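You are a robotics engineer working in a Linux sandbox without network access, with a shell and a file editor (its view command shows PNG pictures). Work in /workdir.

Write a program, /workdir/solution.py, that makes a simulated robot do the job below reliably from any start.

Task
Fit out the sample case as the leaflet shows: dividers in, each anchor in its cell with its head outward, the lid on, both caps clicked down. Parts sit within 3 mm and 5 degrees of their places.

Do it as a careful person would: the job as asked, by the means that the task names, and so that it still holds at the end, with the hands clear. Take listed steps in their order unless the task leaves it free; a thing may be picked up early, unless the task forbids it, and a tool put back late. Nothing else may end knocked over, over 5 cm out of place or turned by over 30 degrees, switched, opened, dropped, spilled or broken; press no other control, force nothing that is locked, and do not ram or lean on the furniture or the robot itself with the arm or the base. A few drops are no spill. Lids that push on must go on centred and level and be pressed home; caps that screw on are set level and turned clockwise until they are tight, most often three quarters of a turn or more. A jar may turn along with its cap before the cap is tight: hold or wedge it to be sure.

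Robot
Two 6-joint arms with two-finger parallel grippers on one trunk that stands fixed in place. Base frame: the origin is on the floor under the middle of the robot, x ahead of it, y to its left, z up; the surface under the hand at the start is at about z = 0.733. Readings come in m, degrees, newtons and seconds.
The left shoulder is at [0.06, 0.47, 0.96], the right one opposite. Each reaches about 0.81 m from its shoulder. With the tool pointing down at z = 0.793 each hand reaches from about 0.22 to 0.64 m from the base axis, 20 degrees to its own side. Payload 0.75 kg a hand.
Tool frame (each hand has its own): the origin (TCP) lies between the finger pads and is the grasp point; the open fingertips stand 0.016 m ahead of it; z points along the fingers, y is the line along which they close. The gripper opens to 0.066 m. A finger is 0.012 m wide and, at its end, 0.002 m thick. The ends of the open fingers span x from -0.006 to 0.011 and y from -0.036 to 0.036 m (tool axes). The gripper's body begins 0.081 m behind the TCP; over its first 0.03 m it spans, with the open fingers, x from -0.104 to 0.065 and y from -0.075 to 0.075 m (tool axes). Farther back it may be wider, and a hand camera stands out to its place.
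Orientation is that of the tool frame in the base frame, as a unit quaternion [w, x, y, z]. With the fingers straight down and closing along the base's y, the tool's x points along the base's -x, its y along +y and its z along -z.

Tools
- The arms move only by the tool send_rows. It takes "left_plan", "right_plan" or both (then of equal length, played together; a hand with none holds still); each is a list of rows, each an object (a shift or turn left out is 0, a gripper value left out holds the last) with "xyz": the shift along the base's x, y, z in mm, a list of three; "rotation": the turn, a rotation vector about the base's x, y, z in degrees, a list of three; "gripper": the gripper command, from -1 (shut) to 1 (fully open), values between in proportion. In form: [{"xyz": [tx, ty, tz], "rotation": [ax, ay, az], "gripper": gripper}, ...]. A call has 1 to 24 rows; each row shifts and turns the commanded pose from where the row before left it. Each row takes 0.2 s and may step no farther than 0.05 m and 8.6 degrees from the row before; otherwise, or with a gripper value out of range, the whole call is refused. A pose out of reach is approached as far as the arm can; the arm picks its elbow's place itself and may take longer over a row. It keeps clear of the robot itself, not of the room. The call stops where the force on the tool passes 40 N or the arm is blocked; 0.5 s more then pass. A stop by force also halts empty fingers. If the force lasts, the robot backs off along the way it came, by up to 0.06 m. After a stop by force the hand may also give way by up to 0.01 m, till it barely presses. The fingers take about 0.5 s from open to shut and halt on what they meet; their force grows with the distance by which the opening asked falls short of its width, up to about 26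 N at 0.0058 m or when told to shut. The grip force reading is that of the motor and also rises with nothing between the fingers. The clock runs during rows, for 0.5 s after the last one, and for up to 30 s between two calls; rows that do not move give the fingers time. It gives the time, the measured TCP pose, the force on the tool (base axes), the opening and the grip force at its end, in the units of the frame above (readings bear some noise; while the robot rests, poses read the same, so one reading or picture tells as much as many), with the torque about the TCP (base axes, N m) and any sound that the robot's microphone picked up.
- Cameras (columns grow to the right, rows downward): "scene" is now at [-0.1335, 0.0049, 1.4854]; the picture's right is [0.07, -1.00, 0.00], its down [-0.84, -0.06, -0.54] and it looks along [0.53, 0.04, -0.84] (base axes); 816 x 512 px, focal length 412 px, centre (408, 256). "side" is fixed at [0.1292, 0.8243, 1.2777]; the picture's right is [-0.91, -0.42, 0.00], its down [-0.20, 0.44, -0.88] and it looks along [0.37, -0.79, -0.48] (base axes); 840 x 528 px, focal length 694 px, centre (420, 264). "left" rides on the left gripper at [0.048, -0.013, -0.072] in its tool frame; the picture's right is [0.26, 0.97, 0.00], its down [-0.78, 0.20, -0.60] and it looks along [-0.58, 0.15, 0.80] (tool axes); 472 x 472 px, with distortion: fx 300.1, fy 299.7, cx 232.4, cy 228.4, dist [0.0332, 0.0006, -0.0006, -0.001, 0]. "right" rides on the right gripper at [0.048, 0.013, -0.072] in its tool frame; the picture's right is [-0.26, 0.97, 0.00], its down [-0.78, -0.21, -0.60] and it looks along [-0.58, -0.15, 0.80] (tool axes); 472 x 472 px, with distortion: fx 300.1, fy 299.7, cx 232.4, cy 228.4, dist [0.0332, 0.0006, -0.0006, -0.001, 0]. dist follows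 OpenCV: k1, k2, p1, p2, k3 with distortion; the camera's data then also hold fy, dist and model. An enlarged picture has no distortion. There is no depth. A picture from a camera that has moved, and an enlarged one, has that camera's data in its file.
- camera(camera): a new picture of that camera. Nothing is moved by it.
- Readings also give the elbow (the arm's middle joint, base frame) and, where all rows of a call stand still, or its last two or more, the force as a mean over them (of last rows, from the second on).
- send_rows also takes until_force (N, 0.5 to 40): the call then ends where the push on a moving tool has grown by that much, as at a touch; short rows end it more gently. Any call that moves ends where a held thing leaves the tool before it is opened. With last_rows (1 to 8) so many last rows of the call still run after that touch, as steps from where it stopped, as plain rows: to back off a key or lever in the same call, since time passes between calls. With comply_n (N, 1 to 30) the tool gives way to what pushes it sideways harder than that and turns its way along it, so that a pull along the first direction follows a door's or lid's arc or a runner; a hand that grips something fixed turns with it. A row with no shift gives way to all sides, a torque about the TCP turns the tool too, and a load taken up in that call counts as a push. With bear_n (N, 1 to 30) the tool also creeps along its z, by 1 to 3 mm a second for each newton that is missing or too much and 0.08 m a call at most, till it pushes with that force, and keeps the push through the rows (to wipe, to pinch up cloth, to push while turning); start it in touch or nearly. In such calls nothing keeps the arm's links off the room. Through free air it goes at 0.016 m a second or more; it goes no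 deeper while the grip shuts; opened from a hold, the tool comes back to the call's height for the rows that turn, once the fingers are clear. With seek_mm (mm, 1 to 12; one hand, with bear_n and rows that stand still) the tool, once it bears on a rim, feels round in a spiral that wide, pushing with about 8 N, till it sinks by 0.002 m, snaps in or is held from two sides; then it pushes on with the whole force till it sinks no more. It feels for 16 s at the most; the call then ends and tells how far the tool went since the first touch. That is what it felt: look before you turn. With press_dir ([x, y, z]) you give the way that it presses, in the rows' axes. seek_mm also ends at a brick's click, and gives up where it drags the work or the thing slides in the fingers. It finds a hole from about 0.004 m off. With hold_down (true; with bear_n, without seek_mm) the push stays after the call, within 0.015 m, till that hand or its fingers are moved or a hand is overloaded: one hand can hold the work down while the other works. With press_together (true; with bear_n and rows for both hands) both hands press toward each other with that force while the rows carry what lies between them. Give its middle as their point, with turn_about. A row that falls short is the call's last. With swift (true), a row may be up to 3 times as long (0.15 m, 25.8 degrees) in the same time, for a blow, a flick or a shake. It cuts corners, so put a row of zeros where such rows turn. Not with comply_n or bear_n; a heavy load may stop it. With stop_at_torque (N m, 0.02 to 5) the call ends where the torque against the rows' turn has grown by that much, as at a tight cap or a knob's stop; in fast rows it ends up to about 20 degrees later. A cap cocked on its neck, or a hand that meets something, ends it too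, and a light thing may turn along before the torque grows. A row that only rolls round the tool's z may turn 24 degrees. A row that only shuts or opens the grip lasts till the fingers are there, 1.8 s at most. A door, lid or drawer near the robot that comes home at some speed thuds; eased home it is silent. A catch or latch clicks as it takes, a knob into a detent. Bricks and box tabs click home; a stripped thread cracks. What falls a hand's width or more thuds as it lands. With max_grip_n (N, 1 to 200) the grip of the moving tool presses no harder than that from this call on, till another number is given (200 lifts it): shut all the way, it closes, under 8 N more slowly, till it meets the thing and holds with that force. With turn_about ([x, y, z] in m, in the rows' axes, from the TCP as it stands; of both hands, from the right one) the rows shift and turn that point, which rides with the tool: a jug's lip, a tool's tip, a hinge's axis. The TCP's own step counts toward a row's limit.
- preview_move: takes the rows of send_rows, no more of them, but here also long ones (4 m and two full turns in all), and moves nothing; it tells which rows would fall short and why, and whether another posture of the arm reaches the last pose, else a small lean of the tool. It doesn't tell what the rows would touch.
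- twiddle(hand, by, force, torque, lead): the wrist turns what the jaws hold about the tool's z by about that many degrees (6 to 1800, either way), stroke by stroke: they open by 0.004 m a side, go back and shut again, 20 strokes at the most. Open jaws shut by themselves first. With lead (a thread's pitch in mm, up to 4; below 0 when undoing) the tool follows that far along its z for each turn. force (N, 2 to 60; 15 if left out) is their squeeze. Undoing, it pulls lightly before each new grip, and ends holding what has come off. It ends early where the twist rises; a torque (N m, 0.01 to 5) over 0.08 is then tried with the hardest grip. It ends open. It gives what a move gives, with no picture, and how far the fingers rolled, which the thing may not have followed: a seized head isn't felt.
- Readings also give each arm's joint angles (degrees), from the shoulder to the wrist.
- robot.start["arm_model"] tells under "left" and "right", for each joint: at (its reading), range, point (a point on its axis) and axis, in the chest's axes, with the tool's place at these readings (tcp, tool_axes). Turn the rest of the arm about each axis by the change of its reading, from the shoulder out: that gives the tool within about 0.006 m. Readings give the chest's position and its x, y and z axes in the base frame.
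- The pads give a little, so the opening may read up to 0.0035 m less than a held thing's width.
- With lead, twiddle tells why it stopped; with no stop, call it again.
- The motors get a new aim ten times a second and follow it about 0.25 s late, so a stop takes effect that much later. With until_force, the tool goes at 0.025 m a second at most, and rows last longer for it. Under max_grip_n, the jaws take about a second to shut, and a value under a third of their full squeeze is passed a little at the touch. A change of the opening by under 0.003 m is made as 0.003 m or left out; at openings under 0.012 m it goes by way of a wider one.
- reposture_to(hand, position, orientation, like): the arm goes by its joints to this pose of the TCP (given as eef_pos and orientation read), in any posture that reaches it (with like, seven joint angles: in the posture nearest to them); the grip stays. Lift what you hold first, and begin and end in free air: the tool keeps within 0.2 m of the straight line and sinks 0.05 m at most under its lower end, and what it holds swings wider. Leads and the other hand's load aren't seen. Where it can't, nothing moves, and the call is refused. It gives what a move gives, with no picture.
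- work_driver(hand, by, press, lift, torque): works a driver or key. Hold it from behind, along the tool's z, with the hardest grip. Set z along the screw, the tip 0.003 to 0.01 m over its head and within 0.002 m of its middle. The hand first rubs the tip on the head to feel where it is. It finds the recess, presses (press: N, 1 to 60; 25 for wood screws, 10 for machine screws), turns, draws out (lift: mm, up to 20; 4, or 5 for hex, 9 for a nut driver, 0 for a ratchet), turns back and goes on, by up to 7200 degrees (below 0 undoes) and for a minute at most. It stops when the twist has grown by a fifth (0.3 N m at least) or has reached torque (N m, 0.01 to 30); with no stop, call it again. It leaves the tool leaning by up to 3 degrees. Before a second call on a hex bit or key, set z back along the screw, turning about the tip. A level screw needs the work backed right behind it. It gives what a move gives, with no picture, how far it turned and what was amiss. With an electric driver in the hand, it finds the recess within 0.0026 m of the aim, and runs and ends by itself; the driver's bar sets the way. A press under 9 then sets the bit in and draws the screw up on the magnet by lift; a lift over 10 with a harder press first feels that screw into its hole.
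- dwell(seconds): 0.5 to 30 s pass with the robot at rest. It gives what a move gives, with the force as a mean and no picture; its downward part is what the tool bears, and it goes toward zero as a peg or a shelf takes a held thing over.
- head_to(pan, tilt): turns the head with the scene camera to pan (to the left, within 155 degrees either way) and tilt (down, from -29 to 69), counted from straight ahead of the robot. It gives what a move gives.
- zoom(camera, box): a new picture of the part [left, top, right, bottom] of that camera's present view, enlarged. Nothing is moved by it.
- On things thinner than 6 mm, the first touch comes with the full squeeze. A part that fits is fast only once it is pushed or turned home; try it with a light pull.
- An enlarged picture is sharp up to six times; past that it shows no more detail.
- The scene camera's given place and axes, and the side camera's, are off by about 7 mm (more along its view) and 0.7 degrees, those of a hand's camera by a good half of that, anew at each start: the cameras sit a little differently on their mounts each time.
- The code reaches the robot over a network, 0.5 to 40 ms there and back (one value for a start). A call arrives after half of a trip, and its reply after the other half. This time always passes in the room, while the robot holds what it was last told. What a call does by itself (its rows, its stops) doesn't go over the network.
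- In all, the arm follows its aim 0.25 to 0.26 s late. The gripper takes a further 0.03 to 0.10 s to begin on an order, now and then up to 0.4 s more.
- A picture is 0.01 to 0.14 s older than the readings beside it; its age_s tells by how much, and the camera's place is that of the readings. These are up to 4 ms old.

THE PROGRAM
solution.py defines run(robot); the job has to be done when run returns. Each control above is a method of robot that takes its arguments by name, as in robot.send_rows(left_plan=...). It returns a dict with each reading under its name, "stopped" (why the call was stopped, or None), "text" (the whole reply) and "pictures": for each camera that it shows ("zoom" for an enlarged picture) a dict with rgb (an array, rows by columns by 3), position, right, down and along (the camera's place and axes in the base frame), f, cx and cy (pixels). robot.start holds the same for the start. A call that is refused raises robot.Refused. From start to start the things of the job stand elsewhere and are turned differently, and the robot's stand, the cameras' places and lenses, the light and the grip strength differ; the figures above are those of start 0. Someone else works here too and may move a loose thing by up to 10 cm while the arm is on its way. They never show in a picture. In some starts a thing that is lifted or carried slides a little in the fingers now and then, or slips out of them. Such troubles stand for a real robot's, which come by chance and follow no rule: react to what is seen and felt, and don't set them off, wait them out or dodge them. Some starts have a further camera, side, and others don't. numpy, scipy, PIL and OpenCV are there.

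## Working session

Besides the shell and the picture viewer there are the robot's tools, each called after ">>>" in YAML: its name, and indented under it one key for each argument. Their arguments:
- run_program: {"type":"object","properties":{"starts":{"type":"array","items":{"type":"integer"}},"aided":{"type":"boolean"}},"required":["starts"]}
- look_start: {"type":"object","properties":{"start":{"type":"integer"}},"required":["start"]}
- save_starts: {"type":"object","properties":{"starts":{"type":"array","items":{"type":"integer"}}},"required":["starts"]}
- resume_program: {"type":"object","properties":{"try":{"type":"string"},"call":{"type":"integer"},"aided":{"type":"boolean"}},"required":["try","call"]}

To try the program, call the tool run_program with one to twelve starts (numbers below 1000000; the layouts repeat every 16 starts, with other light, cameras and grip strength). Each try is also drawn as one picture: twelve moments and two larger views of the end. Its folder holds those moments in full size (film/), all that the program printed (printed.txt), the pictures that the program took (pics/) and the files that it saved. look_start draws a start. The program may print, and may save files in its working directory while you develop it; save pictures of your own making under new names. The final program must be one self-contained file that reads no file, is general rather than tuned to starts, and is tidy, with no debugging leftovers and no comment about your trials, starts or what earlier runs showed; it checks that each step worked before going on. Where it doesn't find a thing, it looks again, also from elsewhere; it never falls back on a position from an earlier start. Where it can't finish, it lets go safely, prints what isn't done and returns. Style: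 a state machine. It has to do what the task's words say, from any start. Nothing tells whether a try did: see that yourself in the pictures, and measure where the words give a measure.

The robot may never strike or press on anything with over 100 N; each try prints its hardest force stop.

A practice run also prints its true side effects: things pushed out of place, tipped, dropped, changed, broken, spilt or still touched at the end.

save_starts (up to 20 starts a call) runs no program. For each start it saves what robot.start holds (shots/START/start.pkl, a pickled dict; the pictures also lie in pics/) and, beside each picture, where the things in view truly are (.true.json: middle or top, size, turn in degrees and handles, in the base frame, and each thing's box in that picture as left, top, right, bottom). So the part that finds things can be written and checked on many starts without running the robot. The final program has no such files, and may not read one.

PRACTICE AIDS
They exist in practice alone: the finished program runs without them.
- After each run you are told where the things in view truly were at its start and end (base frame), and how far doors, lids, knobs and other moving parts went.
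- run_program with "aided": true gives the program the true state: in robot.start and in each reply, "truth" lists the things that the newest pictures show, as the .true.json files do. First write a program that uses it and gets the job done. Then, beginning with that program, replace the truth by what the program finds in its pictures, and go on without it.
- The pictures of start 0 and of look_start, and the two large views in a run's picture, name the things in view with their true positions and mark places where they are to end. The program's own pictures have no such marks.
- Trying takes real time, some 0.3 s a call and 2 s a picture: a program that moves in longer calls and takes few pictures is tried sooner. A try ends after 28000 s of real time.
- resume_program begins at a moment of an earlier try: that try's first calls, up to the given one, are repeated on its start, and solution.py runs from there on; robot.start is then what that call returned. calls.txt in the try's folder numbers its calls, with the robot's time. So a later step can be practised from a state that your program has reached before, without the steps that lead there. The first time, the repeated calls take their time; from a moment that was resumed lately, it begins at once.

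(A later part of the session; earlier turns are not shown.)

```bash
cd /workdir && cat src/30_vision.py src/40_overview.py
```

```text
# --------------------------------------------------------------------------------------------- vision

# Per colour, counted from the table's green: mean log(red / green), log(blue / green) and log(brightness),
# their standard deviations, and the correlation of the first two.
PALETTE = np.array([
    [0.00, 0.00, -0.10, 0.032, 0.042, 0.35, -0.45],
    [0.46, -0.29, -0.42, 0.065, 0.080, 0.40, -0.3],
    [0.04, 0.29, -0.70, 0.045, 0.060, 0.35, -0.6],
    [1.00, -0.08, -0.55, 0.200, 0.070, 0.40, -0.2],
    [0.15, 0.025, -0.05, 0.040, 0.040, 0.45, -0.4],
    [0.12, 0.10, -1.05, 0.045, 0.055, 0.30, -0.3],
    [0.27, -0.14, 0.00, 0.070, 0.070, 0.40, -0.5],
    [0.085, 0.12, 0.15, 0.045, 0.045, 0.38, 0.1],
    [0.45, -0.93, -0.45, 0.140, 0.250, 0.45, -0.7],
    [0.335, -0.215, -0.75, 0.045, 0.055, 0.35, -0.4],
    [0.11, 0.07, 0.35, 0.045, 0.050, 0.35, -0.3],
])
EDGE_MARGIN = 3  # pixels from an edge at which the colours of its sides are read
MIRROR_DEPTH = 6  # pixels along its outline in which silver may mirror the table


def tints(rgb):
    """log(red / green), log(blue / green) and log(brightness)."""
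    logs = np.log(rgb + 8.0)
    return np.stack([logs[..., 0] - logs[..., 1], logs[..., 2] - logs[..., 1],
                     np.log(rgb.mean(axis=-1) + 8.0)], axis=-1)


def unlikeness(tint, colour):
    """The squared distance of tints from a colour of the palette, in standard deviations."""
    model = PALETTE[colour].astype(np.float32)
    z, rho = (tint - model[..., :3]) / model[..., 3:6], model[..., 6]
    return (z[..., 0] ** 2 - 2 * rho * z[..., 0] * z[..., 1] + z[..., 1] ** 2) / (1 - rho ** 2) + z[..., 2] ** 2


class Camera(Frame):
    """A camera's frame (x right, y down, z ahead) and the tint in which it sees the table."""

    def __init__(self, name, picture, pose, parent=None):
        super().__init__(pose, parent)
        self.name, self.f = name, picture["f"]
        self.centre = np.array([picture["cx"], picture["cy"]])
        self.size = np.array(picture["rgb"].shape[1::-1])
        self.table_tint = None

    def box_around(self, points):
        """The part of the camera's full view that holds the points, or None if they are out of view."""
        local = apply(inverse(self.world()), points)
        pixels = local[:, :2] / np.maximum(local[:, 2:], 10) * self.f + self.centre
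        low, high = np.maximum(pixels.min(axis=0), 0), np.minimum(pixels.max(axis=0), self.size)
        if np.any(high <= low):
            return None
        half = self.size * np.max(np.r_[(high - low) / self.size, 1 / 6]) / 2
        middle = np.clip((low + high) / 2, half, self.size - half)
        return [int(round(v)) for v in np.r_[middle - half, middle + half]]


def given_pose(picture):
    """The camera's pose in the base frame, as the robot tells it."""
    axes = np.column_stack([picture["right"], picture["down"], picture["along"]])
    return pose_of(np.array(picture["position"]) * 1000, Rotation.from_matrix(axes).as_matrix())


class View:
    """A picture without distortion, and the camera that took it."""

    def __init__(self, camera, picture):
        self.camera, self.f = camera, picture["f"]
        self.centre = np.array([picture["cx"], picture["cy"]]) - 0.5
        self.rgb = cv2.GaussianBlur(np.asarray(picture["rgb"], np.float32), (0, 0), 0.7)
        self.size = np.array(self.rgb.shape[1::-1])
        self.table_tint = camera.table_tint = self.find_table_tint(camera.table_tint)

    def find_table_tint(self, guess):
        """The commonest green of the picture, or the green that is nearest to the guess."""
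        tint = tints(cv2.resize(self.rgb, None, fx=0.125, fy=0.125, interpolation=cv2.INTER_AREA)).reshape(-1, 3)
        tint = tint[(np.abs(tint[:, 0] + tint[:, 1] + 0.21) < 0.09) & (tint[:, 0] < 0.03) & (tint[:, 2] > np.log(45))]
        if guess is None:
            guesses = np.vstack([[-0.1, -0.1, np.log(120)], tint[::8]])
            guess = guesses[np.argmax((np.linalg.norm(guesses[:, None, :2] - tint[:, :2], axis=2) < 0.02).sum(axis=1))]
        for radius in (0.05, 0.03):
            near = np.linalg.norm(tint[:, :2] - guess[:2], axis=1) < radius
            if near.sum() > 60:
                guess = np.median(tint[near], axis=0)
        return guess

    def tints(self, rgb):
        return tints(rgb) - self.table_tint.astype(np.float32)

    def pixels(self, local):
        return local[..., :2] / np.maximum(local[..., 2:], 1e-3) * self.f + self.centre

    def project(self, points):
        return self.pixels(apply(inverse(self.camera.world()), points))

    def rays(self, pixels):
        return np.column_stack([(pixels - self.centre) / self.f, np.ones(len(pixels))])

    def contains(self, pixels, margin=0):
        return np.all((pixels >= margin) & (pixels <= self.size - 1 - margin), axis=-1)

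    def sample(self, pixels):
        pixels = pixels.astype(np.float32)
        return cv2.remap(self.rgb, pixels[..., 0], pixels[..., 1], cv2.INTER_LINEAR, borderMode=cv2.BORDER_REPLICATE)

    def cast(self, pixels, bodies):
        """The depth and the colour that the models predict at the pixels."""
        rays, eye = self.rays(pixels), self.camera.world()
        depth, colour = np.full(len(rays), np.inf), np.full(len(rays), TABLE)
        for body in bodies:
            local = inverse(body.world()) @ eye
            its_depth, its_colour = body.shape.hit(local[:3, 3], rays @ local[:3, :3].T)
            nearer = its_depth < depth
            depth[nearer], colour[nearer] = its_depth[nearer], its_colour[nearer]
        return depth, colour

    def silhouette(self, body, count):
        """Points spread along the silhouettes of a body's pieces (camera frame), and their outward normals."""
        shape, local = body.shape, inverse(self.camera.world()) @ body.world()
        facing = shape.planes @ inverse(local)[:, 3] > 0
        edges = shape.edges[facing[shape.edges[:, 2]] != facing[shape.edges[:, 3]]]
        a, b = apply(local, shape.points[edges[:, 0]]), apply(local, shape.points[edges[:, 1]])
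        across = np.cross(a, b)
        across *= -np.sign(np.sum(across * apply(local, shape.middles[edges[:, 4]]), axis=1))[:, None]
        low, high = (5 - self.centre) / self.f, (self.size - 6 - self.centre) / self.f
        walls = np.array([[1, 0, -low[0]], [0, 1, -low[1]], [-1, 0, high[0]], [0, -1, high[1]]])
        at_a, rate = a @ walls.T, (b - a) @ walls.T + 1e-12
        begin = np.maximum(np.where(rate > 0, -at_a / rate, 0).max(axis=1), 0)
        end = np.minimum(np.where(rate < 0, -at_a / rate, 1).min(axis=1), 1)
        seen = end > begin
        a, b, across = (a + (b - a) * begin[:, None])[seen], (a + (b - a) * end[:, None])[seen], across[seen]
        lengths = np.linalg.norm(self.pixels(b) - self.pixels(a), axis=1)
        spacing, ends = max(3.0, lengths.sum() / count), np.cumsum(lengths)
        marks = np.arange(spacing / 2, lengths.sum() - 1e-6, spacing)
        edge = np.searchsorted(ends, marks)
        share = ((ends[edge] - marks) / lengths[edge])[:, None]
        weight_a, weight_b = share / a[edge, 2:], (1 - share) / b[edge, 2:]
        normals = across[edge, :2] / (np.linalg.norm(across[edge, :2], axis=1, keepdims=True) + 1e-12)
        return (a[edge] * weight_a + b[edge] * weight_b) / (weight_a + weight_b), normals


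class Outline:
    """The places where a view should show a body's edge, and the matching edges that it shows near them."""

    def __init__(self, view, body, bodies, reach):
        self.view, self.body, self.reach = view, body, int(np.ceil(reach))
        local, normals = view.silhouette(body, 1600 if len(body.shape.pieces) > 20 else 450)
        pixels = view.pixels(local)
        probes = [pixels + normals * offset for offset in (-EDGE_MARGIN, 0.4, EDGE_MARGIN + 1)]
        depth, colour = (v.reshape(3, -1) for v in view.cast(np.vstack(probes), bodies))
        keep = ((depth[1] > local[:, 2] * (1 - 2 / view.f) - 0.5) & (colour[1] == colour[2])
                & (colour[0] != colour[2]) & np.isin(colour[0], body.shape.colours) & np.all(colour != UNKNOWN, axis=0))
        self.points = apply(inverse(body.world()) @ view.camera.world(), local[keep])
        self.pixels, self.normals = pixels[keep], normals[keep]
        self.inside, self.outside = colour[0, keep], colour[2, keep]
        self.count = int(keep.sum())
        self.offsets, self.quality = self.find_edges() if self.count else (None, None)
        self.misfit = np.full(self.count, np.inf)

    def find_edges(self):
        """Along each normal, the offsets of the three likeliest edges, and how likely they are."""
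        margin, depth = EDGE_MARGIN, MIRROR_DEPTH if SILVER in self.body.shape.colours else 0
        steps = np.arange(-self.reach - margin - depth, self.reach + margin + 1)
        line = self.pixels[:, None] + steps[None, :, None] * self.normals[:, None]
        along = (self.normals[:, ::-1] * [1, -1])[:, None]
        rgb = np.mean([self.view.sample(line + along * k) for k in (-1.5, 0, 1.5)], axis=0)
        tint = self.view.tints(rgb)
        as_inside, as_outside = unlikeness(tint, self.inside[:, None]), unlikeness(tint, self.outside[:, None])
        inward = 1 / (1 + ((as_inside + 3) / (as_outside + 3)) ** 2)
        within, without = inward / (1 + (as_inside / 30) ** 2), (1 - inward) / (1 + (as_outside / 30) ** 2)
        match = (np.max([within[:, k:k + 2 * self.reach + 1] for k in range(depth + 1)], axis=0)
                 * without[:, depth + 2 * margin:])
        change = rgb[:, depth + 2:] - rgb[:, depth:-2]
        change = np.linalg.norm(change - 0.7 * change.mean(axis=2, keepdims=True), axis=2)
        before, here, after = (change[:, margin - 1 + k:change.shape[1] - margin + 1 + k] for k in (-1, 0, 1))
        score = match * ((here >= before) & (here > after)) * here / (here + 6)
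        best = np.argsort(-score, axis=1)[:, :3]
        fraction = (after - before) / (2 * np.maximum(2 * here - before - after, 1e-6))
        return best - self.reach + np.take_along_axis(fraction, best, 1), np.take_along_axis(score, best, 1)

    def common_shift(self):
        """The offsets along the normals under the one shift in the picture that suits the most edges."""
        width = max(1.5, self.reach / 7)
        steps = np.arange(-7, 8) * self.reach / 7
        shifts = np.array([s for s in itertools.product(steps, steps) if norm(s) <= self.reach + 0.1])
        offsets = shifts @ self.normals.T
        votes = (self.quality / (1 + ((self.offsets - offsets[..., None]) / width) ** 2)).max(axis=2).sum(axis=1)
        return offsets[np.argmax(votes * (1 - 0.15 * np.linalg.norm(shifts, axis=1) / self.reach))]

    def equations(self, frames, width, expected=0.0):
        """The misfits in pixels, their weights, and how they change with small motions of the frames."""
        view, eye = self.view, self.view.camera.world()
        world = apply(self.body.world(), self.points)
        local = apply(inverse(eye), world)
        misfits = self.offsets - np.sum((view.pixels(local) - self.pixels) * self.normals, axis=1)[:, None]
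        weights = self.quality * (self.quality > 0.08) / (1 + ((misfits.T - expected).T / width) ** 2) ** 2
        pick = np.arange(self.count), weights.argmax(axis=1)
        self.misfit = np.where(weights[pick] > 0, misfits[pick], np.inf)
        slope = np.column_stack([self.normals, -np.sum(self.normals * local[:, :2], axis=1) / local[:, 2]])
        slope = (slope * view.f / local[:, 2:]) @ eye[:3, :3].T
        rows = np.zeros((self.count, 6 * len(frames)))
        for i, frame in enumerate(frames):
            sign = (frame in self.body.lineage()) - (frame in view.camera.lineage())
            if sign:
                pose = frame.world()
                rows[:, 6 * i:6 * i + 3] = sign * slope @ pose[:3, :3]
                rows[:, 6 * i + 3:6 * i + 6] = sign * np.cross(world - pose[:3, 3], slope) @ pose[:3, :3]
        return misfits[pick], weights[pick], rows


class Fit:
    """Moves the free frames until the targets' outlines lie on the edges that the views show.

    free gives for each such frame how far it may be off, as standard deviations in its level axes.
    bodies are all that may be in the pictures. reach is how far off an edge is sought, in mm at the target.
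    """

    def __init__(self, views, targets, bodies, free, reach):
        self.frames = list(free)
        self.before = [frame.pose for frame in self.frames]
        self.stiffness = block_diag(*[frame.level_axes().T @ np.diag(1 / np.maximum(free[frame], 1e-5) ** 2)
                                      @ frame.level_axes() for frame in self.frames])
        self.information = self.stiffness
        reaches = [reach]
        while reaches[-1] > 1.6:
            reaches.append(reaches[-1] / 3)
        for stage, distance in enumerate(reaches):
            outlines = (Outline(view, body, bodies, self.in_pixels(distance, view, body))
                        for view in views for body in targets)
            self.outlines = [outline for outline in outlines if outline.count >= 4]
            if stage == 0 and reach > 2:
                self.step(0.3, [outline.common_shift() for outline in self.outlines])
            for width in (0.4, 0.25, 0.15, 0.1):
                self.step(width)

    @staticmethod
    def in_pixels(distance, view, body):
        depth = norm(body.world()[:3, 3] - view.camera.world()[:3, 3])
        return np.clip(distance * view.f / max(depth, 90), 4, 70)

    def step(self, width, expected=None):
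        local = [difference(inverse(before) @ frame.pose, np.eye(4)) for frame, before in zip(self.frames, self.before)]
        matrix, vector = self.stiffness.copy(), -self.stiffness @ np.concatenate(local)
        for i, outline in enumerate(self.outlines):
            misfits, weights, rows = outline.equations(self.frames, max(1.2, width * outline.reach),
                                                       0.0 if expected is None else expected[i])
            matrix += rows.T @ (rows * weights[:, None])
            vector += rows.T @ (weights * misfits)
        self.information = matrix
        for frame, change in zip(self.frames, np.linalg.solve(matrix, vector).reshape(-1, 6)):
            frame.pose = frame.pose @ moved(np.eye(4), change)

    def misfits(self, body=None, camera=None):
        return np.concatenate([np.zeros(0)] + [o.misfit for o in self.outlines
                                               if body in (None, o.body) and camera in (None, o.view.camera)])

    def matches(self, body=None, camera=None):
        """How many points of the outline lie on an edge."""
        return int(np.sum(np.abs(self.misfits(body, camera)) < 1.5))

    def share(self, body=None, camera=None):
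        """The share of the outline that lies on an edge."""
        return self.matches(body, camera) / max(len(self.misfits(body, camera)), 10)

    def covariance(self, frame):
        at = 6 * self.frames.index(frame)
        return np.linalg.inv(self.information)[at:at + 6, at:at + 6]

    def undo(self):
        for frame, pose in zip(self.frames, self.before):
            frame.pose = pose



# ------------------------------------------------------------------------------------- table overview

GRID_STEP, GRID_ORIGIN, GRID_SHAPE = 2.5, np.array([100.0, -720.0]), (330, 576)


def cells_of(points):
    """The rows and columns of the table grid under the points."""
    cells = np.rint((np.asarray(points)[..., :2] - GRID_ORIGIN) / GRID_STEP).astype(int)
    return tuple(np.moveaxis(np.clip(cells, 0, np.array(GRID_SHAPE) - 1), -1, 0))


def paint(grid, points, value, origin=GRID_ORIGIN):
    """Fills the convex hull of the points, as seen from above."""
    corners = np.rint((points[:, 1::-1] - origin[::-1]) / GRID_STEP * 16).astype(np.int32)
    cv2.fillConvexPoly(grid, cv2.convexHull(corners), float(value), shift=4)


def grown(grid, distance):
    size = 2 * int(round(distance / GRID_STEP)) + 1
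    return cv2.dilate(grid.astype(np.float32), cv2.getStructuringElement(cv2.MORPH_ELLIPSE, (size, size)))


def patch(half_x, half_y, x=0.0, y=0.0):
    return box((x - half_x, x + half_x), (y - half_y, y + half_y), [0])


class Overview:
    """The table as seen from above, put together from views of one camera."""

    def __init__(self, views, table=None):
        self.views, self.layers = views, {}
        self.table = self.find_table() if table is None else table

    def colours(self, height):
        """The colour seen at each cell of a level plane."""
        if height not in self.layers:
            places = np.dstack([np.dstack(np.indices(GRID_SHAPE)) * GRID_STEP + GRID_ORIGIN,
                                np.full(GRID_SHAPE, height)])
            tint = np.full(GRID_SHAPE + (3,), 9, np.float32)
            for view in self.views:
                pixels = view.project(places)
                seen = view.contains(pixels, 1)
                tint[seen] = view.tints(view.sample(pixels)[seen])
            distance = np.array([unlikeness(tint, colour) + 2 * np.log(PALETTE[colour, 3:6].prod() / 3e-4)
                                 for colour in range(PAPER)])
            self.layers[height] = np.where(distance.min(axis=0) < 30, distance.argmin(axis=0), UNKNOWN)
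        return self.layers[height]

    def find_table(self):
        """The cells that lie on the table."""
        green = cv2.erode(np.uint8(self.colours(0) == TABLE), np.ones((5, 5), np.uint8))
        _, labels, stats, _ = cv2.connectedComponentsWithStats(green)
        cells = np.argwhere((labels > 0) & (stats[labels, cv2.CC_STAT_AREA] > 2000))
        grid = np.zeros(GRID_SHAPE, np.float32)
        paint(grid, cells * GRID_STEP + GRID_ORIGIN, 1)
        return grid > 0

    def covered(self, bodies, height):
        """The cells of a level plane at which the bodies are seen."""
        grid, eye = np.zeros(GRID_SHAPE, np.float32), self.views[0].camera.world()[:3, 3]
        for body in bodies:
            pose = body.world()
            for piece in body.shape.pieces:
                rays = apply(pose, piece) - eye
                if rays[:, 2].max() < 0:
                    paint(grid, eye + rays * (height - eye[2]) / np.minimum(rays[:, 2:], -20), 1)
        return grown(grid, 3) > 0

    def search(self, pattern, height, known, count=1, turns=60):
        """The likeliest poses of a pattern, best first, each with a score of up to 1.

        The pattern lists colours and patches: these colours are on these patches and not around them.
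        """
        free = ~self.covered(known, height)
        evidence = [(np.isin(self.colours(height), colours) & free).astype(np.float32) for colours, _ in pattern]
        radius = max(np.linalg.norm(np.vstack(patches), axis=1).max() for _, patches in pattern)
        half = int(radius / GRID_STEP) + 8
        best, best_yaw = np.zeros(GRID_SHAPE, np.float32), np.zeros(GRID_SHAPE)
        for yaw in np.arange(turns * len(pattern)) * np.pi / turns:
            score = 0
            for seen, (_, patches) in zip(evidence, pattern):
                inside = np.zeros((2 * half + 1,) * 2, np.float32)
                for corners in patches:
                    paint(inside, apply(turn(z=yaw), corners), 1, np.full(2, -half * GRID_STEP))
                around = grown(inside, 16) - grown(inside, 7)
                score = score + cv2.filter2D(seen, -1, inside / inside.sum() - around / around.sum()) / len(pattern)
            best_yaw[score > best] = yaw
            best = np.maximum(best, score)
        found, best = [], best * self.table
        while len(found) < count and best.max() > 0.15:
            cell = np.unravel_index(best.argmax(), GRID_SHAPE)
            pose = shift(*(np.array(cell) * GRID_STEP + GRID_ORIGIN)) @ turn(z=best_yaw[cell])
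            found.append((pose, float(best[cell])))
            size = np.abs(np.vstack([corners for _, patches in pattern for corners in patches])).max(axis=0)
            paint(best, apply(pose, patch(size[0] + 14, size[1] + 12)), 0)
        return found
```

```bash
cd /workdir && cat src/50_chain.py src/60_arm.py
```

```text
# ----------------------------------------------------------------------------------------- kinematics

JOINTS = [0, 1, 3, 4, 5, 6]
WRIST_BEHIND = 200.0


def downward(yaw, lean=0.0):
    """The hand's axes, fingers down and camera toward yaw. A positive lean takes the wrist away from that side."""
    return turn(z=yaw) @ turn(x=np.pi) @ turn(y=lean)


def wrist_of(pose):
    return pose[:3, 3] - WRIST_BEHIND * pose[:3, 2]


class Chain:
    """The six joints of an arm, in the base frame."""

    def __init__(self, start, side):
        model = start["arm_model"][side]
        chest = pose_of(np.array(start["chest position"]) * 1000, np.array(start["chest axes"]).T)
        self.at = np.array(model["at"])[JOINTS] * DEG
        self.limits = np.array(model["range"])[JOINTS] * DEG
        self.points = apply(chest, np.array(model["point"])[JOINTS] * 1000)
        self.axes = np.array([unit(chest[:3, :3] @ model["axis"][j]) for j in JOINTS])
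        axes = Rotation.from_matrix(chest[:3, :3] @ np.array(model["tool_axes"]).T).as_matrix()
        self.tool = pose_of(apply(chest, np.array(model["tcp"]) * 1000), axes)

    @property
    def shoulder(self):
        return self.points[1]

    def adjusted(self, errors):
        """The chain in the table's frame, given the errors of its joints' zeros, its base and its tool."""
        base, other = moved(np.eye(4), errors[6:12]) @ shift(z=-USUAL_TABLE_HEIGHT), copy.copy(self)
        other.at = self.at - errors[:6]
        other.points, other.axes = apply(base, self.points), self.axes @ base[:3, :3].T
        other.tool = base @ self.tool @ shift(*errors[12:])
        return other

    def forward(self, joints):
        """The tool's pose, and its shift and turn per radian of each joint."""
        pose, points, axes = np.eye(4), [], []
        for point, axis, angle in zip(self.points, self.axes, joints - self.at):
            points.append(apply(pose, point))
            axes.append(pose[:3, :3] @ axis)
            swing = rotation(axis * angle)
            pose = pose @ pose_of(point - swing @ point, swing)
        pose = pose @ self.tool
        return pose, np.hstack([np.cross(axes, pose[:3, 3] - points), axes]).T

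    def stretch(self, pose):
        """How far the wrist is from the shoulder."""
        return norm(wrist_of(pose) - self.shoulder)

    def solve(self, goal):
        """The joint angles, with the elbow up and the wrist bent down, that come nearest to a pose."""
        joints = np.array([0, 20, 90, 0, 0, 0]) * DEG
        swing = bearing(wrist_of(goal) - self.shoulder) - bearing(wrist_of(self.tool) - self.shoulder)
        joints[0] = self.at[0] + self.axes[0, 2] * wrap(swing)
        for _ in range(12):
            pose, rates = self.forward(joints)
            miss = wrist_of(goal) - wrist_of(pose)
            if norm(miss) < 1:
                break
            wrist_rates = rates[:3, :3] - WRIST_BEHIND * np.cross(rates[3:, :3].T, pose[:3, 2]).T
            joints[:3] += np.clip(np.linalg.solve(wrist_rates, miss), -0.5, 0.5)
            joints[2] = max(joints[2], 5 * DEG)
        pose, rates = self.forward(joints)
        roll, bend = rates[3:, 3], rates[3:, 4]
        wrist = np.column_stack([roll, bend, np.cross(roll, bend)])
        joints[3:] = Rotation.from_matrix(wrist.T @ goal[:3, :3] @ pose[:3, :3].T @ wrist).as_euler("XYX")
        return self.refine(goal, joints)

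    def refine(self, goal, joints):
        for _ in range(2):
            pose, rates = self.forward(joints)
            joints = joints + np.clip(np.linalg.solve(rates, difference(goal, pose)), -0.1, 0.1)
        return joints

    def strain(self, pose):
        """0 for a pose that the arm takes with ease, 1 at the bounds of what it should be asked."""
        if self.stretch(pose) > 600:
            return 1 + (self.stretch(pose) - 590) / 70
        joints = self.solve(pose)
        room = np.minimum(joints - self.limits[:, 0], self.limits[:, 1] - joints).min() / DEG
        return max(0.0, (self.stretch(pose) - 520) / 70, (22 - room) / 12,
                   (abs(joints[3]) / DEG - 65) / 20, (28 - joints[4] / DEG) / 14)


class Calibration:
    """Learns an arm's true chain from the poses in which its hand was seen."""

    PRIOR = np.r_[np.array([1, 1.1, 1.2, 2, 1.8, 2.8]) * DEG, spread(10, 10, 8, 0.2, 0.2, 0.7), 2, 1, 1]
    NOISE = spread(1.2, 1.2, 1.2, 0.25, 0.25, 0.25)

    def __init__(self, chain):
        self.given, self.sightings = chain, []
        self.errors, self.covariance = np.zeros(15), np.diag(self.PRIOR ** 2)
        self.chain = chain.adjusted(self.errors)

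    def predict(self, joints):
        """The hand's pose, and its shift and turn per unit of each error."""
        pose, rates = self.chain.forward(joints)
        base = np.eye(6)
        base[:3, 3:] = np.cross(np.eye(3), pose[:3, 3]).T
        return pose, np.hstack([rates, base, np.vstack([pose[:3, :3], np.zeros((3, 3))])])

    def doubt(self, joints):
        """The covariance of the predicted pose."""
        rates = self.predict(joints)[1]
        return rates @ self.covariance @ rates.T + np.diag(self.NOISE ** 2)

    def learn(self, joints, pose, covariance):
        self.sightings = [s for s in self.sightings if norm(s[0] - joints) > 8 * DEG][-50:]
        self.sightings.append((joints, pose, np.linalg.inv(covariance + np.diag(self.NOISE ** 2))))
        for _ in range(3):
            matrix, vector = np.diag(1 / self.PRIOR ** 2), -self.errors / self.PRIOR ** 2
            for at, seen, weight in self.sightings:
                predicted, rates = self.predict(at)
                miss = difference(seen, predicted)
                weight = weight / np.sqrt(1 + miss @ weight @ miss / 16)
                matrix, vector = matrix + rates.T @ weight @ rates, vector + rates.T @ weight @ miss
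            self.covariance = np.linalg.inv(matrix)
            self.errors = self.errors + self.covariance @ vector
            self.chain = self.given.adjusted(self.errors)


# ----------------------------------------------------------------------------------------------- arms

PINCH = shift(5.4, 0, FINGERTIP)  # the point between the fingertips, in the tool's frame


class Setback(Exception):
    """A step has not worked out."""


class Link:
    """The robot's controls and its latest readings."""

    def __init__(self, robot):
        self.robot, self.readings = robot, robot.start

    def act(self, control, **arguments):
        try:
            self.readings = getattr(self.robot, control)(**arguments)
        except self.robot.Refused as refusal:
            raise Setback(f"{control} was refused: {refusal}") from refusal
        return self.readings

    def picture(self, camera, part=None):
        """A picture without distortion of a camera's whole view, or of a part of it."""
        height, width = self.robot.start["pictures"][camera]["rgb"].shape[:2]
        return self.robot.zoom(camera=camera, box=part or [0, 0, width, height])["pictures"]["zoom"]


class Drive:
    """Takes an arm's joints to given angles in spite of their sag and friction."""

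    FRICTION = np.array([0.23, 0.71, 0.41, 0.07, 0.06, 0.30]) * DEG

    def __init__(self, link, side):
        self.link, self.side, self.chain = link, side, Chain(link.robot.start, side)
        self.command, self.gain = self.command_for(self.joints()), 0.9

    def reading(self, name):
        return np.array(self.link.readings[f"{self.side}_{name}"])

    def pose(self):
        return pose_of(self.reading("eef_pos") * 1000,
                       Rotation.from_quat(np.roll(self.reading("orientation"), -1)).as_matrix())

    def joints(self):
        return self.chain.refine(self.pose(), self.reading("joint angles")[JOINTS] * DEG)

    def command_for(self, joints, heading=0.0):
        """The pose to ask for so that the joints, coming along with the given signs, stop at these angles."""
        pose, rates = self.chain.forward(joints)
        hand = WRIST_BEHIND * np.cross(rates[3:].T, pose[:3, 2])[:, 2] / 300
        wrist = rates[2] / 300 - hand
        sag = [0, 0.833 * wrist[1] - 0.342 * wrist[2] + 0.103 * hand[1] - 0.175,
               0.601 * wrist[2] + 0.442 * hand[2] + 0.06, 0.74 * hand[3], 0, 0]
        return self.chain.forward(joints + np.array(sag) * DEG + heading * self.FRICTION)[0]

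    def rows_to(self, command):
        step, self.command = difference(command, self.command), command
        count = int(max(norm(step[:3]) / 48, norm(step[3:]) / (8.4 * DEG))) + 1
        return [{"xyz": (step[:3] / count).tolist(), "rotation": (step[3:] / count / DEG).tolist()}
                for _ in range(count)]

    def rows_along(self, path):
        reached, heading, rows = self.joints(), np.zeros(6), []
        for joints in path:
            moving = np.abs(joints - reached) > 0.03 * DEG
            heading, reached = np.where(moving, np.sign(joints - reached), heading), np.where(moving, joints, reached)
            rows += self.rows_to(self.command_for(joints, heading))
        return rows

    def send(self, rows, **options):
        """Plays the rows. Where they end early, the commanded pose is known only roughly afterwards."""
        for first in range(0, len(rows), 24):
            reply = self.link.act("send_rows", **{f"{self.side}_plan": rows[first:first + 24]}, **options)
            reason = reply["stopped"] or ("out of reach" if "out of reach" in reply["text"] else None)
            if reason:
                self.command, self.gain = self.command_for(self.joints()), 0.9
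                raise Setback(f"the {self.side} arm stopped: {reason}")

    def trim(self, wanted):
        """Learns from the miss at the end of a move through free air."""
        miss = difference(self.pose(), self.chain.forward(wanted)[0])
        limit = spread(16, 16, 16, 3, 3, 3) * self.gain ** 2
        self.command = moved(self.command, np.clip(miss * self.gain, -limit, limit))
        self.gain = max(0.25, self.gain * 0.7)


class Arm:
    """An arm with its hand and camera, steered in the table's frame."""

    def __init__(self, link, side):
        self.link, self.side, self.sign = link, side, 1 if side == "left" else -1
        self.drive = Drive(link, side)
        self.calibration, self.correction = Calibration(self.drive.chain), np.zeros(6)
        self.hand, self.forearm = Body("hand", palm_shape()), Body("forearm", forearm_shape())
        self.fingers = [Body("finger", finger_shape(k, UNKNOWN, 1.0), parent=self.hand) for k in (-1, 1)]
        self.bodies = [self.hand, self.forearm] + self.fingers
        picture = link.picture(side)
        self.camera = Camera(side, picture, inverse(self.drive.pose()) @ given_pose(picture), self.hand)
        self.held, self.grip = None, Frame(PINCH, self.hand)
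        self.update()

    @property
    def chain(self):
        return self.calibration.chain

    @property
    def gap(self):
        return float(self.drive.reading("finger_gap")) * 1000

    def update(self):
        self.hand.pose = moved(self.chain.forward(self.drive.joints())[0], self.correction)
        for k, finger in zip((-1, 1), self.fingers):
            finger.pose = shift(y=k * self.gap / 2)
        wrist = wrist_of(self.hand.pose)
        back = unit(self.drive.reading("elbow") * 1000 - USUAL_TABLE_HEIGHT * UP - wrist)
        self.forearm.pose = shift(*wrist) @ turn(z=bearing(back)) @ turn(y=-np.arcsin(back[2]))

    def seen_at(self, covariance):
        """Takes over the hand's pose as just fitted, with its covariance in the hand's axes."""
        joints, axes = self.drive.joints(), block_diag(self.hand.pose[:3, :3], self.hand.pose[:3, :3])
        self.calibration.learn(joints, self.hand.pose, axes @ covariance @ axes.T)
        self.correction = difference(self.hand.pose, self.chain.forward(joints)[0])

    def view(self):
        return View(self.camera, self.link.picture(self.side))

    def within_reach(self, pose):
        """The pose, drawn toward the shoulder if the arm would have to stretch out for it."""
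        inward = unit((self.chain.shoulder - wrist_of(pose)) * [1, 1, 0])
        return shift(*inward * max(0, self.chain.stretch(pose) - 594)) @ pose

    def path(self, goals, pace, start=None):
        """Joint angles, one set for each row, on straight lines through the goals, slowing down at each."""
        path = [self.drive.joints() if start is None else self.chain.solve(start)]
        for goal in (moved(goal, -self.correction) for goal in goals):
            first, last = path[-1], self.chain.solve(goal)
            origin = self.chain.forward(first)[0]
            way = difference(goal, origin)
            count = int(max(norm(way[:3]) / pace, max(norm(way[3:]), abs(last - first)[5]) / (5.5 * DEG))) + 2
            for share in (1 - np.cos(np.pi * np.arange(1, count) / count)) / 2:
                joints = first + (last - first) * share
                pose = pose_of(origin[:3, 3] + way[:3] * share, self.chain.forward(joints)[0][:3, :3])
                path.append(self.chain.solve(pose) if self.chain.stretch(pose) < 595 else joints)
            path.append(last)
        return path[1:]

    def go(self, *goals, gap=None, pace=28, free=True):
        """Moves the hand through the goals, by about pace mm a row. free tells that it will touch nothing."""
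        path = self.path(goals, pace)
        rows = self.drive.rows_along(path) + [{}, {}]
        if gap is not None:
            rows[0]["gripper"] = 2 * gap / FULL_GAP - 1
        self.play(rows)
        if free:
            self.drive.trim(path[-1])

    def miss(self, goal, points):
        """How far points of the hand's frame are from where they would be with the hand at the goal."""
        return apply(self.hand.pose, points) - apply(goal, points)

    def settle(self, goal, points, tolerance, tries=4):
        """Moves on until the points are within the tolerance (level, upright) of their places."""
        for attempt in range(tries + 1):
            miss = self.miss(goal, points)
            if np.linalg.norm(miss[:, :2], axis=1).max() < tolerance[0] and np.abs(miss[:, 2]).max() < tolerance[1]:
                return True
            if attempt < tries:
                self.go(goal, pace=8)
        return False

    def hold(self, part):
        """From now on the part moves with the hand, by way of the grip, in which it may slide."""
        self.held, self.grip.pose = part, PINCH
        part.place(part.world(), self.grip)

    def set_gap(self, gap):
        self.play([{"gripper": 2 * gap / FULL_GAP - 1}, {}])

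    def play(self, rows, **options):
        try:
            self.drive.send(rows, **options)
        finally:
            self.update()

    def park_pose(self):
        return shift(270, self.sign * 550, 300) @ downward(np.pi)

    def find_camera(self):
        """Measures where the camera sits on the hand, from how it sees the fingers."""
        fingers = [Body("finger", finger_shape(k, BLACK), shift(y=k * self.gap / 2), self.hand) for k in (-1, 1)]
        view, given, results = self.view(), self.camera.pose, []
        for offset in sorted(itertools.product((0, -11, 11, -22, 22), (0, -11, 11, -22, 22), (0, -14, 14)), key=norm):
            self.camera.pose = given @ shift(*offset)
            Fit([view], fingers, fingers, {self.camera: spread(8, 8, 8)}, 12)
            fit = Fit([view], fingers, fingers, {self.camera: spread(5, 5, 5, 0.3, 0.3, 0.3)}, 4)
            results.append((fit.share(), self.camera.pose))
            if fit.share() > 0.7:
                break
        share, pose = max(results, key=first)
        self.camera.pose = pose if share > 0.4 else given
        return share > 0.4
```

```bash
cd /workdir && cat src/70_parts.py src/80_bench.py
```

```text
# ---------------------------------------------------------------------------------------------- parts

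HALF_TURN = turn(z=np.pi)

Grasp = collections.namedtuple("Grasp", "pose width gap cost")
Grasp.__doc__ = "The hand's pose in a part's frame, the part's width there, the opening to come with, and a handicap."


def pinch(point, yaw, lean=0, tilt=0, depth=3.0):
    """The hand's pose with its fingertips a little past a point. Angles in degrees.

    It leans about the line along which it closes; a tilt takes that line out of the level.
    """
    return (shift(*point) @ downward(yaw * DEG) @ turn(x=tilt * DEG) @ turn(y=lean * DEG)
            @ shift(z=depth) @ inverse(PINCH))


class Part(Body):
    """A thing on the table. Its pose counts only while it is found.

    pattern, height and turns tell how to search an overview for it, and lies how it may rest on a spot found so.
    seats are the poses in the case in which it is where it belongs. play is how far a look may correct its pose.
    """

    pattern, height, turns, lies, seats = None, 0, 36, (np.eye(4),), ()
    play, symmetries = spread(0.5, 0.5, rz=0.5), [np.eye(4)]

    def __init__(self, name, shape):
        super().__init__(name, shape)
        self.found = False
        self.bounds = Shape([(UNKNOWN, box(*zip(shape.low, shape.high)))]).wireframe(15)

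    def middle(self):
        return apply(self.world(), (self.shape.low + self.shape.high) / 2)

    def corners(self, margin=0.0):
        return apply(self.world(), box(*zip(self.shape.low - margin, self.shape.high + margin)))

    def ends(self):
        """The points of the part that must be right when it goes into its seat."""
        return np.array([[self.shape.low[0], 0, 0], [self.shape.high[0], 0, 0]])

    def grasps(self, final):
        """The ways to take it: for putting it into its seat if final, else for setting it down elsewhere."""
        return []

    def hand_for(self, seat, grasp):
        """The pose of a hand that holds the part so, when the part is in its seat."""
        return seat @ grasp


class Leaflet(Part):
    pattern = [(range(WOOD, PAPER), [patch(222, 40)])]
    lies = [turn(z=k * np.pi / 2) @ shift(x=-40) for k in (-1, 1)]


class Case(Part):
    pattern, height = [((FELT,), [patch(CASE_X - 14, CASE_Y - 14)])], 21
    lies = (np.eye(4), turn(z=np.pi / 2))

    def grasps(self, final):
        spots = [((x, k * (CASE_Y - WALL / 2)), 0) for x in (-80, -50, -20, 20, 50, 80) for k in (-1, 1)]
        spots += [((k * (CASE_X - WALL / 2), y), 90) for y in (-66, -38, 38, 66) for k in (-1, 1)]
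        return [Grasp(pinch((*point, RIM - 15), yaw + flip, lean), WALL, 26, abs(lean) / 100)
                for point, yaw in spots for flip in (0, 180) for lean in (0, -12, 12, -25, 25, -38)]

    @staticmethod
    def distances(points):
        """How far points of the case's frame lie outside its outline, seen from above."""
        sizes = np.abs(points[..., :2])
        return np.minimum(*[np.linalg.norm(np.maximum(sizes - half, 0), axis=-1)
                            for half in ([CASE_X, CASE_Y], [PIN_X + 9, 12])])


class Rack(Part):
    pattern, height = [((RED,), [patch(CROSS_HALF, 9, y=-52)]), ((WHITE,), [patch(LONG_HALF, 48, y=13)])], 22


class Divider(Part):
    play, symmetries = spread(0.5, 0.1, rx=0.3, rz=0.05), [np.eye(4), HALF_TURN]

    def __init__(self, slot):
        self.slot, self.cross = shift(y=RACK_PITCH * (slot - 2), z=RACK_FLOOR), slot == 0
        if self.cross:
            super().__init__("cross divider", divider_shape(RED, CROSS_HALF, GROOVES, True))
            self.seats = [shift(z=FLOOR) @ turn(z=np.pi / 2)]
        else:
            super().__init__(f"long divider {slot}", divider_shape(WHITE, LONG_HALF, (0.0,), False))
            self.seats = [shift(y=y, z=FLOOR) for y in GROOVES]

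    def grasps(self, final):
        return [Grasp(pinch((x, 0, DIVIDER_HEIGHT - 11), yaw, lean), 3, 17, abs(lean) / 60 + abs(x) / 100)
                for x in ((0, -36, 36) if self.cross else (-20, 20, -40, 40))
                for yaw in (0, 180) for lean in (0, -10, 10, -20, 20, -30)]


class Anchor(Part):
    height, turns = 10, 24

    def __init__(self, metal, head):
        super().__init__(f"{METAL_NAME[metal]} {head} anchor", anchor_shape(metal, head))
        self.metal, self.head, self.pattern = metal, head, [((metal,), [patch(46, 4.5)])]
        self.round = head not in ("eye", "hook")
        self.lies = [lying_anchor(head), HALF_TURN @ lying_anchor(head)]
        self.seats = [shift(CELL_X[metal], CELL_Y[head], FLOOR) @ self.lies[CELL_X[metal] < 0]]

    def grasps(self, final):
        point = (min(0, WASHER_AT[self.head] - 21), 0, 0)
        leans = (0, -9, 9, -17, 17, -24, 24, -32) if final else (0, -12, 12, -24, 24, -34, 34, -44, -52)
        tilts = (0,) if final and not self.round else (0, -15, 15, -28, 28, -36, 36)
        return [Grasp(pinch(point, yaw, lean, tilt, 3.5 - abs(tilt) / 30), 2 * SLEEVE_RADIUS, 30 - abs(tilt) / 4,
                      abs(lean) / 100 + abs(tilt) / 30) for yaw in (0, 180) for lean in leans for tilt in tilts]

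    def hand_for(self, seat, grasp):
        """A round anchor is rolled so that the hand has no tilt."""
        return seat @ turn(x=-np.arctan(grasp[2, 1] / grasp[1, 1]) if self.round else 0) @ grasp


class Lid(Part):
    pattern = [((RED,), [patch(LID_X, 2, y=k * (LID_Y - 4)) for k in (-1, 1)]
                + [patch(2, LID_Y, x=k * (LID_X - 4)) for k in (-1, 1)])]
    height, turns = 3, 90
    seats, symmetries = [shift(z=RIM)], [np.eye(4), HALF_TURN]

    def grasps(self, final):
        ways = [(90, 2 * HANDLE_X, 32, 0), (0, 2 * HANDLE_Y, FULL_GAP, 1)]
        return [Grasp(pinch((0, 0, HANDLE_TOP - 9), yaw + flip, lean), width, gap, cost + abs(lean) / 60)
                for yaw, width, gap, cost in ways for flip in (0, 180) for lean in (0, -10, 10, -20, 20, -30, 30, -42)]


class Cap(Part):
    pattern, height, turns = [((BLACK,), [lathe([(0, 8)], 2)])], 10, 1
    seats = [shift(x=k * PIN_X, z=RIM + LID_PANE) for k in (-1, 1)]
    play, symmetries = spread(0.5, 0.5), [turn(z=yaw * DEG) for yaw in range(0, 360, 30)]

    def grasps(self, final):
        return [Grasp(pinch((0, 0, 10), yaw, lean), 2 * CAP_RADIUS, 36, abs(lean) / 50)
                for yaw in range(0, 360, 15) for lean in ((0, -12, 12, -24) if final else (0, -20, 20, -35, 35, -45, -53))]


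# ---------------------------------------------------------------------------------------------- bench

TILES = [box((x, x + 390), (y, y + 440), (0, 40)) for x in (150, 500) for y in (-640, -220, 200)]
SEEN = 0.5  # the share of its outline by which a thing counts as seen


class Bench:
    """Knows where the things on the table are, and keeps that up to date by looking."""

    def __init__(self, link, arms):
        self.link, self.arms = link, arms
        self.leaflet, self.case = Leaflet("leaflet", leaflet_shape()), Case("case", case_shape())
        self.rack, self.lid = Rack("rack", rack_shape()), Lid("lid", lid_shape())
        self.dividers = [Divider(slot) for slot in range(5)]
        self.anchors = [Anchor(metal, head) for metal in CELL_X for head in CELL_Y]
        self.caps = [Cap(f"{which} cap", cap_shape()) for which in ("first", "second")]
        self.parts = [self.leaflet, self.case, self.rack, *self.dividers, *self.anchors, self.lid, *self.caps]
        self.camera, self.platform, self.table = None, None, None
        self.levelled, self.label_seen = False, False

    def aim_head(self):
        self.link.act("head_to", pan=0, tilt=52)
        picture = self.link.picture("scene")
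        self.camera = Camera("scene", picture, raised(given_pose(picture), -USUAL_TABLE_HEIGHT))
        self.platform = Body("platform", platform_shape(), inverse(given_pose(picture)), self.camera)
        View(self.camera, picture)

    def found(self):
        return [part for part in self.parts if part.found]

    def bodies(self):
        return self.found() + [self.platform] + [body for arm in self.arms for body in arm.bodies]

    def close_up(self, points):
        return View(self.camera, self.link.picture("scene", self.camera.box_around(points)))

    # Finding things

    def survey(self):
        """Looks over the whole table with the head's camera."""
        overview = Overview([self.close_up(tile) for tile in TILES], self.table)
        self.confirm(overview.views)
        self.find_missing(overview)

    def confirm(self, views):
        """Forgets the things that should be in sight and are not."""
        for part in self.found():
            fit = Fit(views, [part], self.bodies(), {part: spread(2, 2, rz=2)}, 4)
            if len(fit.misfits()) > 20 and fit.share() < SEEN:
                fit.undo()
                part.found = False

    def find_missing(self, overview):
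        for part in (self.case, self.rack, self.lid, self.leaflet):
            if not part.found:
                self.find(part, overview)
        if not self.levelled:
            self.level(overview)
        for metal in CELL_X:
            self.find_anchors([a for a in self.anchors if a.metal == metal and not a.found], overview)
        for cap in self.caps:
            if not cap.found:
                self.find(cap, overview)

    def level(self, overview):
        """Corrects the head camera's height and tilt so that the big things lie flat on the table."""
        if not self.case.found:
            raise Setback("the case is not in sight")
        free = {part: spread(20, 20, rz=2) if part.parent is None else spread(2, 0.3) for part in self.found()}
        for reach in (6, 3):
            Fit(overview.views, [part for part in self.found() if part is not self.leaflet], self.bodies(),
                {**free, self.camera: spread(3, 3, 15, 1, 1, 1)}, reach)
        overview.layers.clear()
        self.table = overview.table = overview.find_table()
        self.levelled = True

    def try_spot(self, part, spot, views):
        """Fits a part that is not found yet at a spot. Gives the share of its outline seen there, and its pose."""
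        targets = [other for other in self.parts if part in other.lineage()]
        free = {part: spread(8, 8, rz=6)}
        if not self.levelled:
            free[self.camera] = spread(0, 0, 15)
        reaches, results = (25, 12, 4) if part.shape.high[1] > 50 else (12, 4), []
        for lie in part.lies:
            part.place(spot @ lie)
            fits = [Fit(views, targets, self.bodies() + targets, free, reach) for reach in reaches]
            results.append((fits[-1].share(), part.pose))
            fits[0].undo()
        return max(results, key=first)

    def find(self, part, overview):
        group = [part]
        if part is self.rack:
            group += [divider for divider in self.dividers if not divider.found]
            for divider in group[1:]:
                divider.pose, divider.parent = divider.slot, part
        for spot, _ in overview.search(part.pattern, part.height, self.bodies(), 3, part.turns):
            share, part.pose = self.try_spot(part, spot, overview.views)
            if share > SEEN:
                for member in group:
                    member.found = True
                return

    def find_anchors(self, anchors, overview):
        """Finds anchors of one metal, and tells them apart by their outlines."""
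        if not anchors:
            return
        spots = overview.search(anchors[0].pattern, Anchor.height, self.bodies(), len(anchors) + 1, Anchor.turns)
        results = []
        for spot, _ in spots:
            views = overview.views
            if views[0].camera is self.camera:
                views = [self.close_up(apply(spot, patch(60, 20)))]
            results.append([self.try_spot(anchor, spot, views) for anchor in anchors])
        shares = np.array([[share for share, _ in row] for row in results]).reshape(-1, len(anchors))
        for row, column in zip(*linear_sum_assignment(-np.maximum(shares, 0.6))):
            anchors[column].pose, anchors[column].found = results[row][column][1], shares[row, column] > 0.6

    # Looking from a hand

    def scenery(self):
        return [part for part in self.found() if all(part is not arm.held for arm in self.arms)]

    def locate_hand(self, arm, view):
        """Fits a hand's pose to what its camera sees, from several guesses if need be. Tells whether it fitted."""
        doubt, predicted = arm.calibration.doubt(arm.drive.joints()), arm.hand.pose
        deviations = np.repeat([np.sqrt(np.trace(doubt[k:k + 3, k:k + 3]) / 3) for k in (0, 3)], 3)
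        reach = min(25.0, 2.5 * (deviations[0] + 200 * deviations[3]))
        guesses = np.random.default_rng(0).multivariate_normal(np.zeros(6), 2 * doubt, 24 if reach > 15 else 0)
        results = []
        for guess in [np.zeros(6), *guesses]:
            arm.hand.pose = moved(predicted, guess)
            for distance in (reach, 8) if reach > 8 else (reach,):
                fit = Fit([view], self.scenery(), self.bodies(), {arm.hand: deviations}, distance)
            results.append((fit.share(), arm.hand.pose))
            if fit.share() > 0.7:
                break
        share, pose = max(results, key=first)
        arm.hand.pose = pose if share > 0.4 else predicted
        return share > 0.4

    def refit(self, part, frame, views, play, guesses):
        """Fits a part by moving a frame, from where that is and from guesses around it. Gives the best fit."""
        start, results = frame.pose, []
        for guess in [np.eye(4), *guesses]:
            frame.pose = start @ guess
            for reach in (5, 3):
                fit = Fit(views, [part], self.bodies(), {frame: play}, reach)
            results.append((fit.share() - 0.01 * bool(results), frame.pose, fit))
            if fit.share() > 0.93:
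                break
        _, frame.pose, fit = max(results, key=first)
        return fit

    def look(self, arm, part=None):
        """Measures the hand, the part that it holds or is about to take, and what lies around them."""
        around = arm.hand.pose[:3, 3] if part is None else part.middle()
        views = [arm.view(), self.close_up(apply(shift(*around[:2], 30), patch(130, 200)))]
        located = self.locate_hand(arm, views[0])
        if part is None and not located:
            raise Setback(f"the {arm.side} camera does not see what it should")
        free = {other: other.play for other in self.scenery()}
        free[arm.hand] = spread(2, 2, 2, 0.6, 0.6, 0.6)
        if part is not None:
            slides = [shift(x=-5), shift(x=5)]
            if part is arm.held:
                fit = self.refit(part, arm.grip, views, spread(3, 0.4, 3, 1, 4, 0.5), slides)
                free[arm.grip] = spread(1, 0.3, 1, 0.5, 1, 0.3)
            else:
                fit = self.refit(part, part, views, part.play * 6, slides)
            if fit.share() < 0.4:
                raise Setback(f"the {part.name} is not where it was")
        fit = Fit(views, self.found(), self.bodies(), free, 3)
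        arm.seen_at(fit.covariance(arm.hand))
        return fit
```

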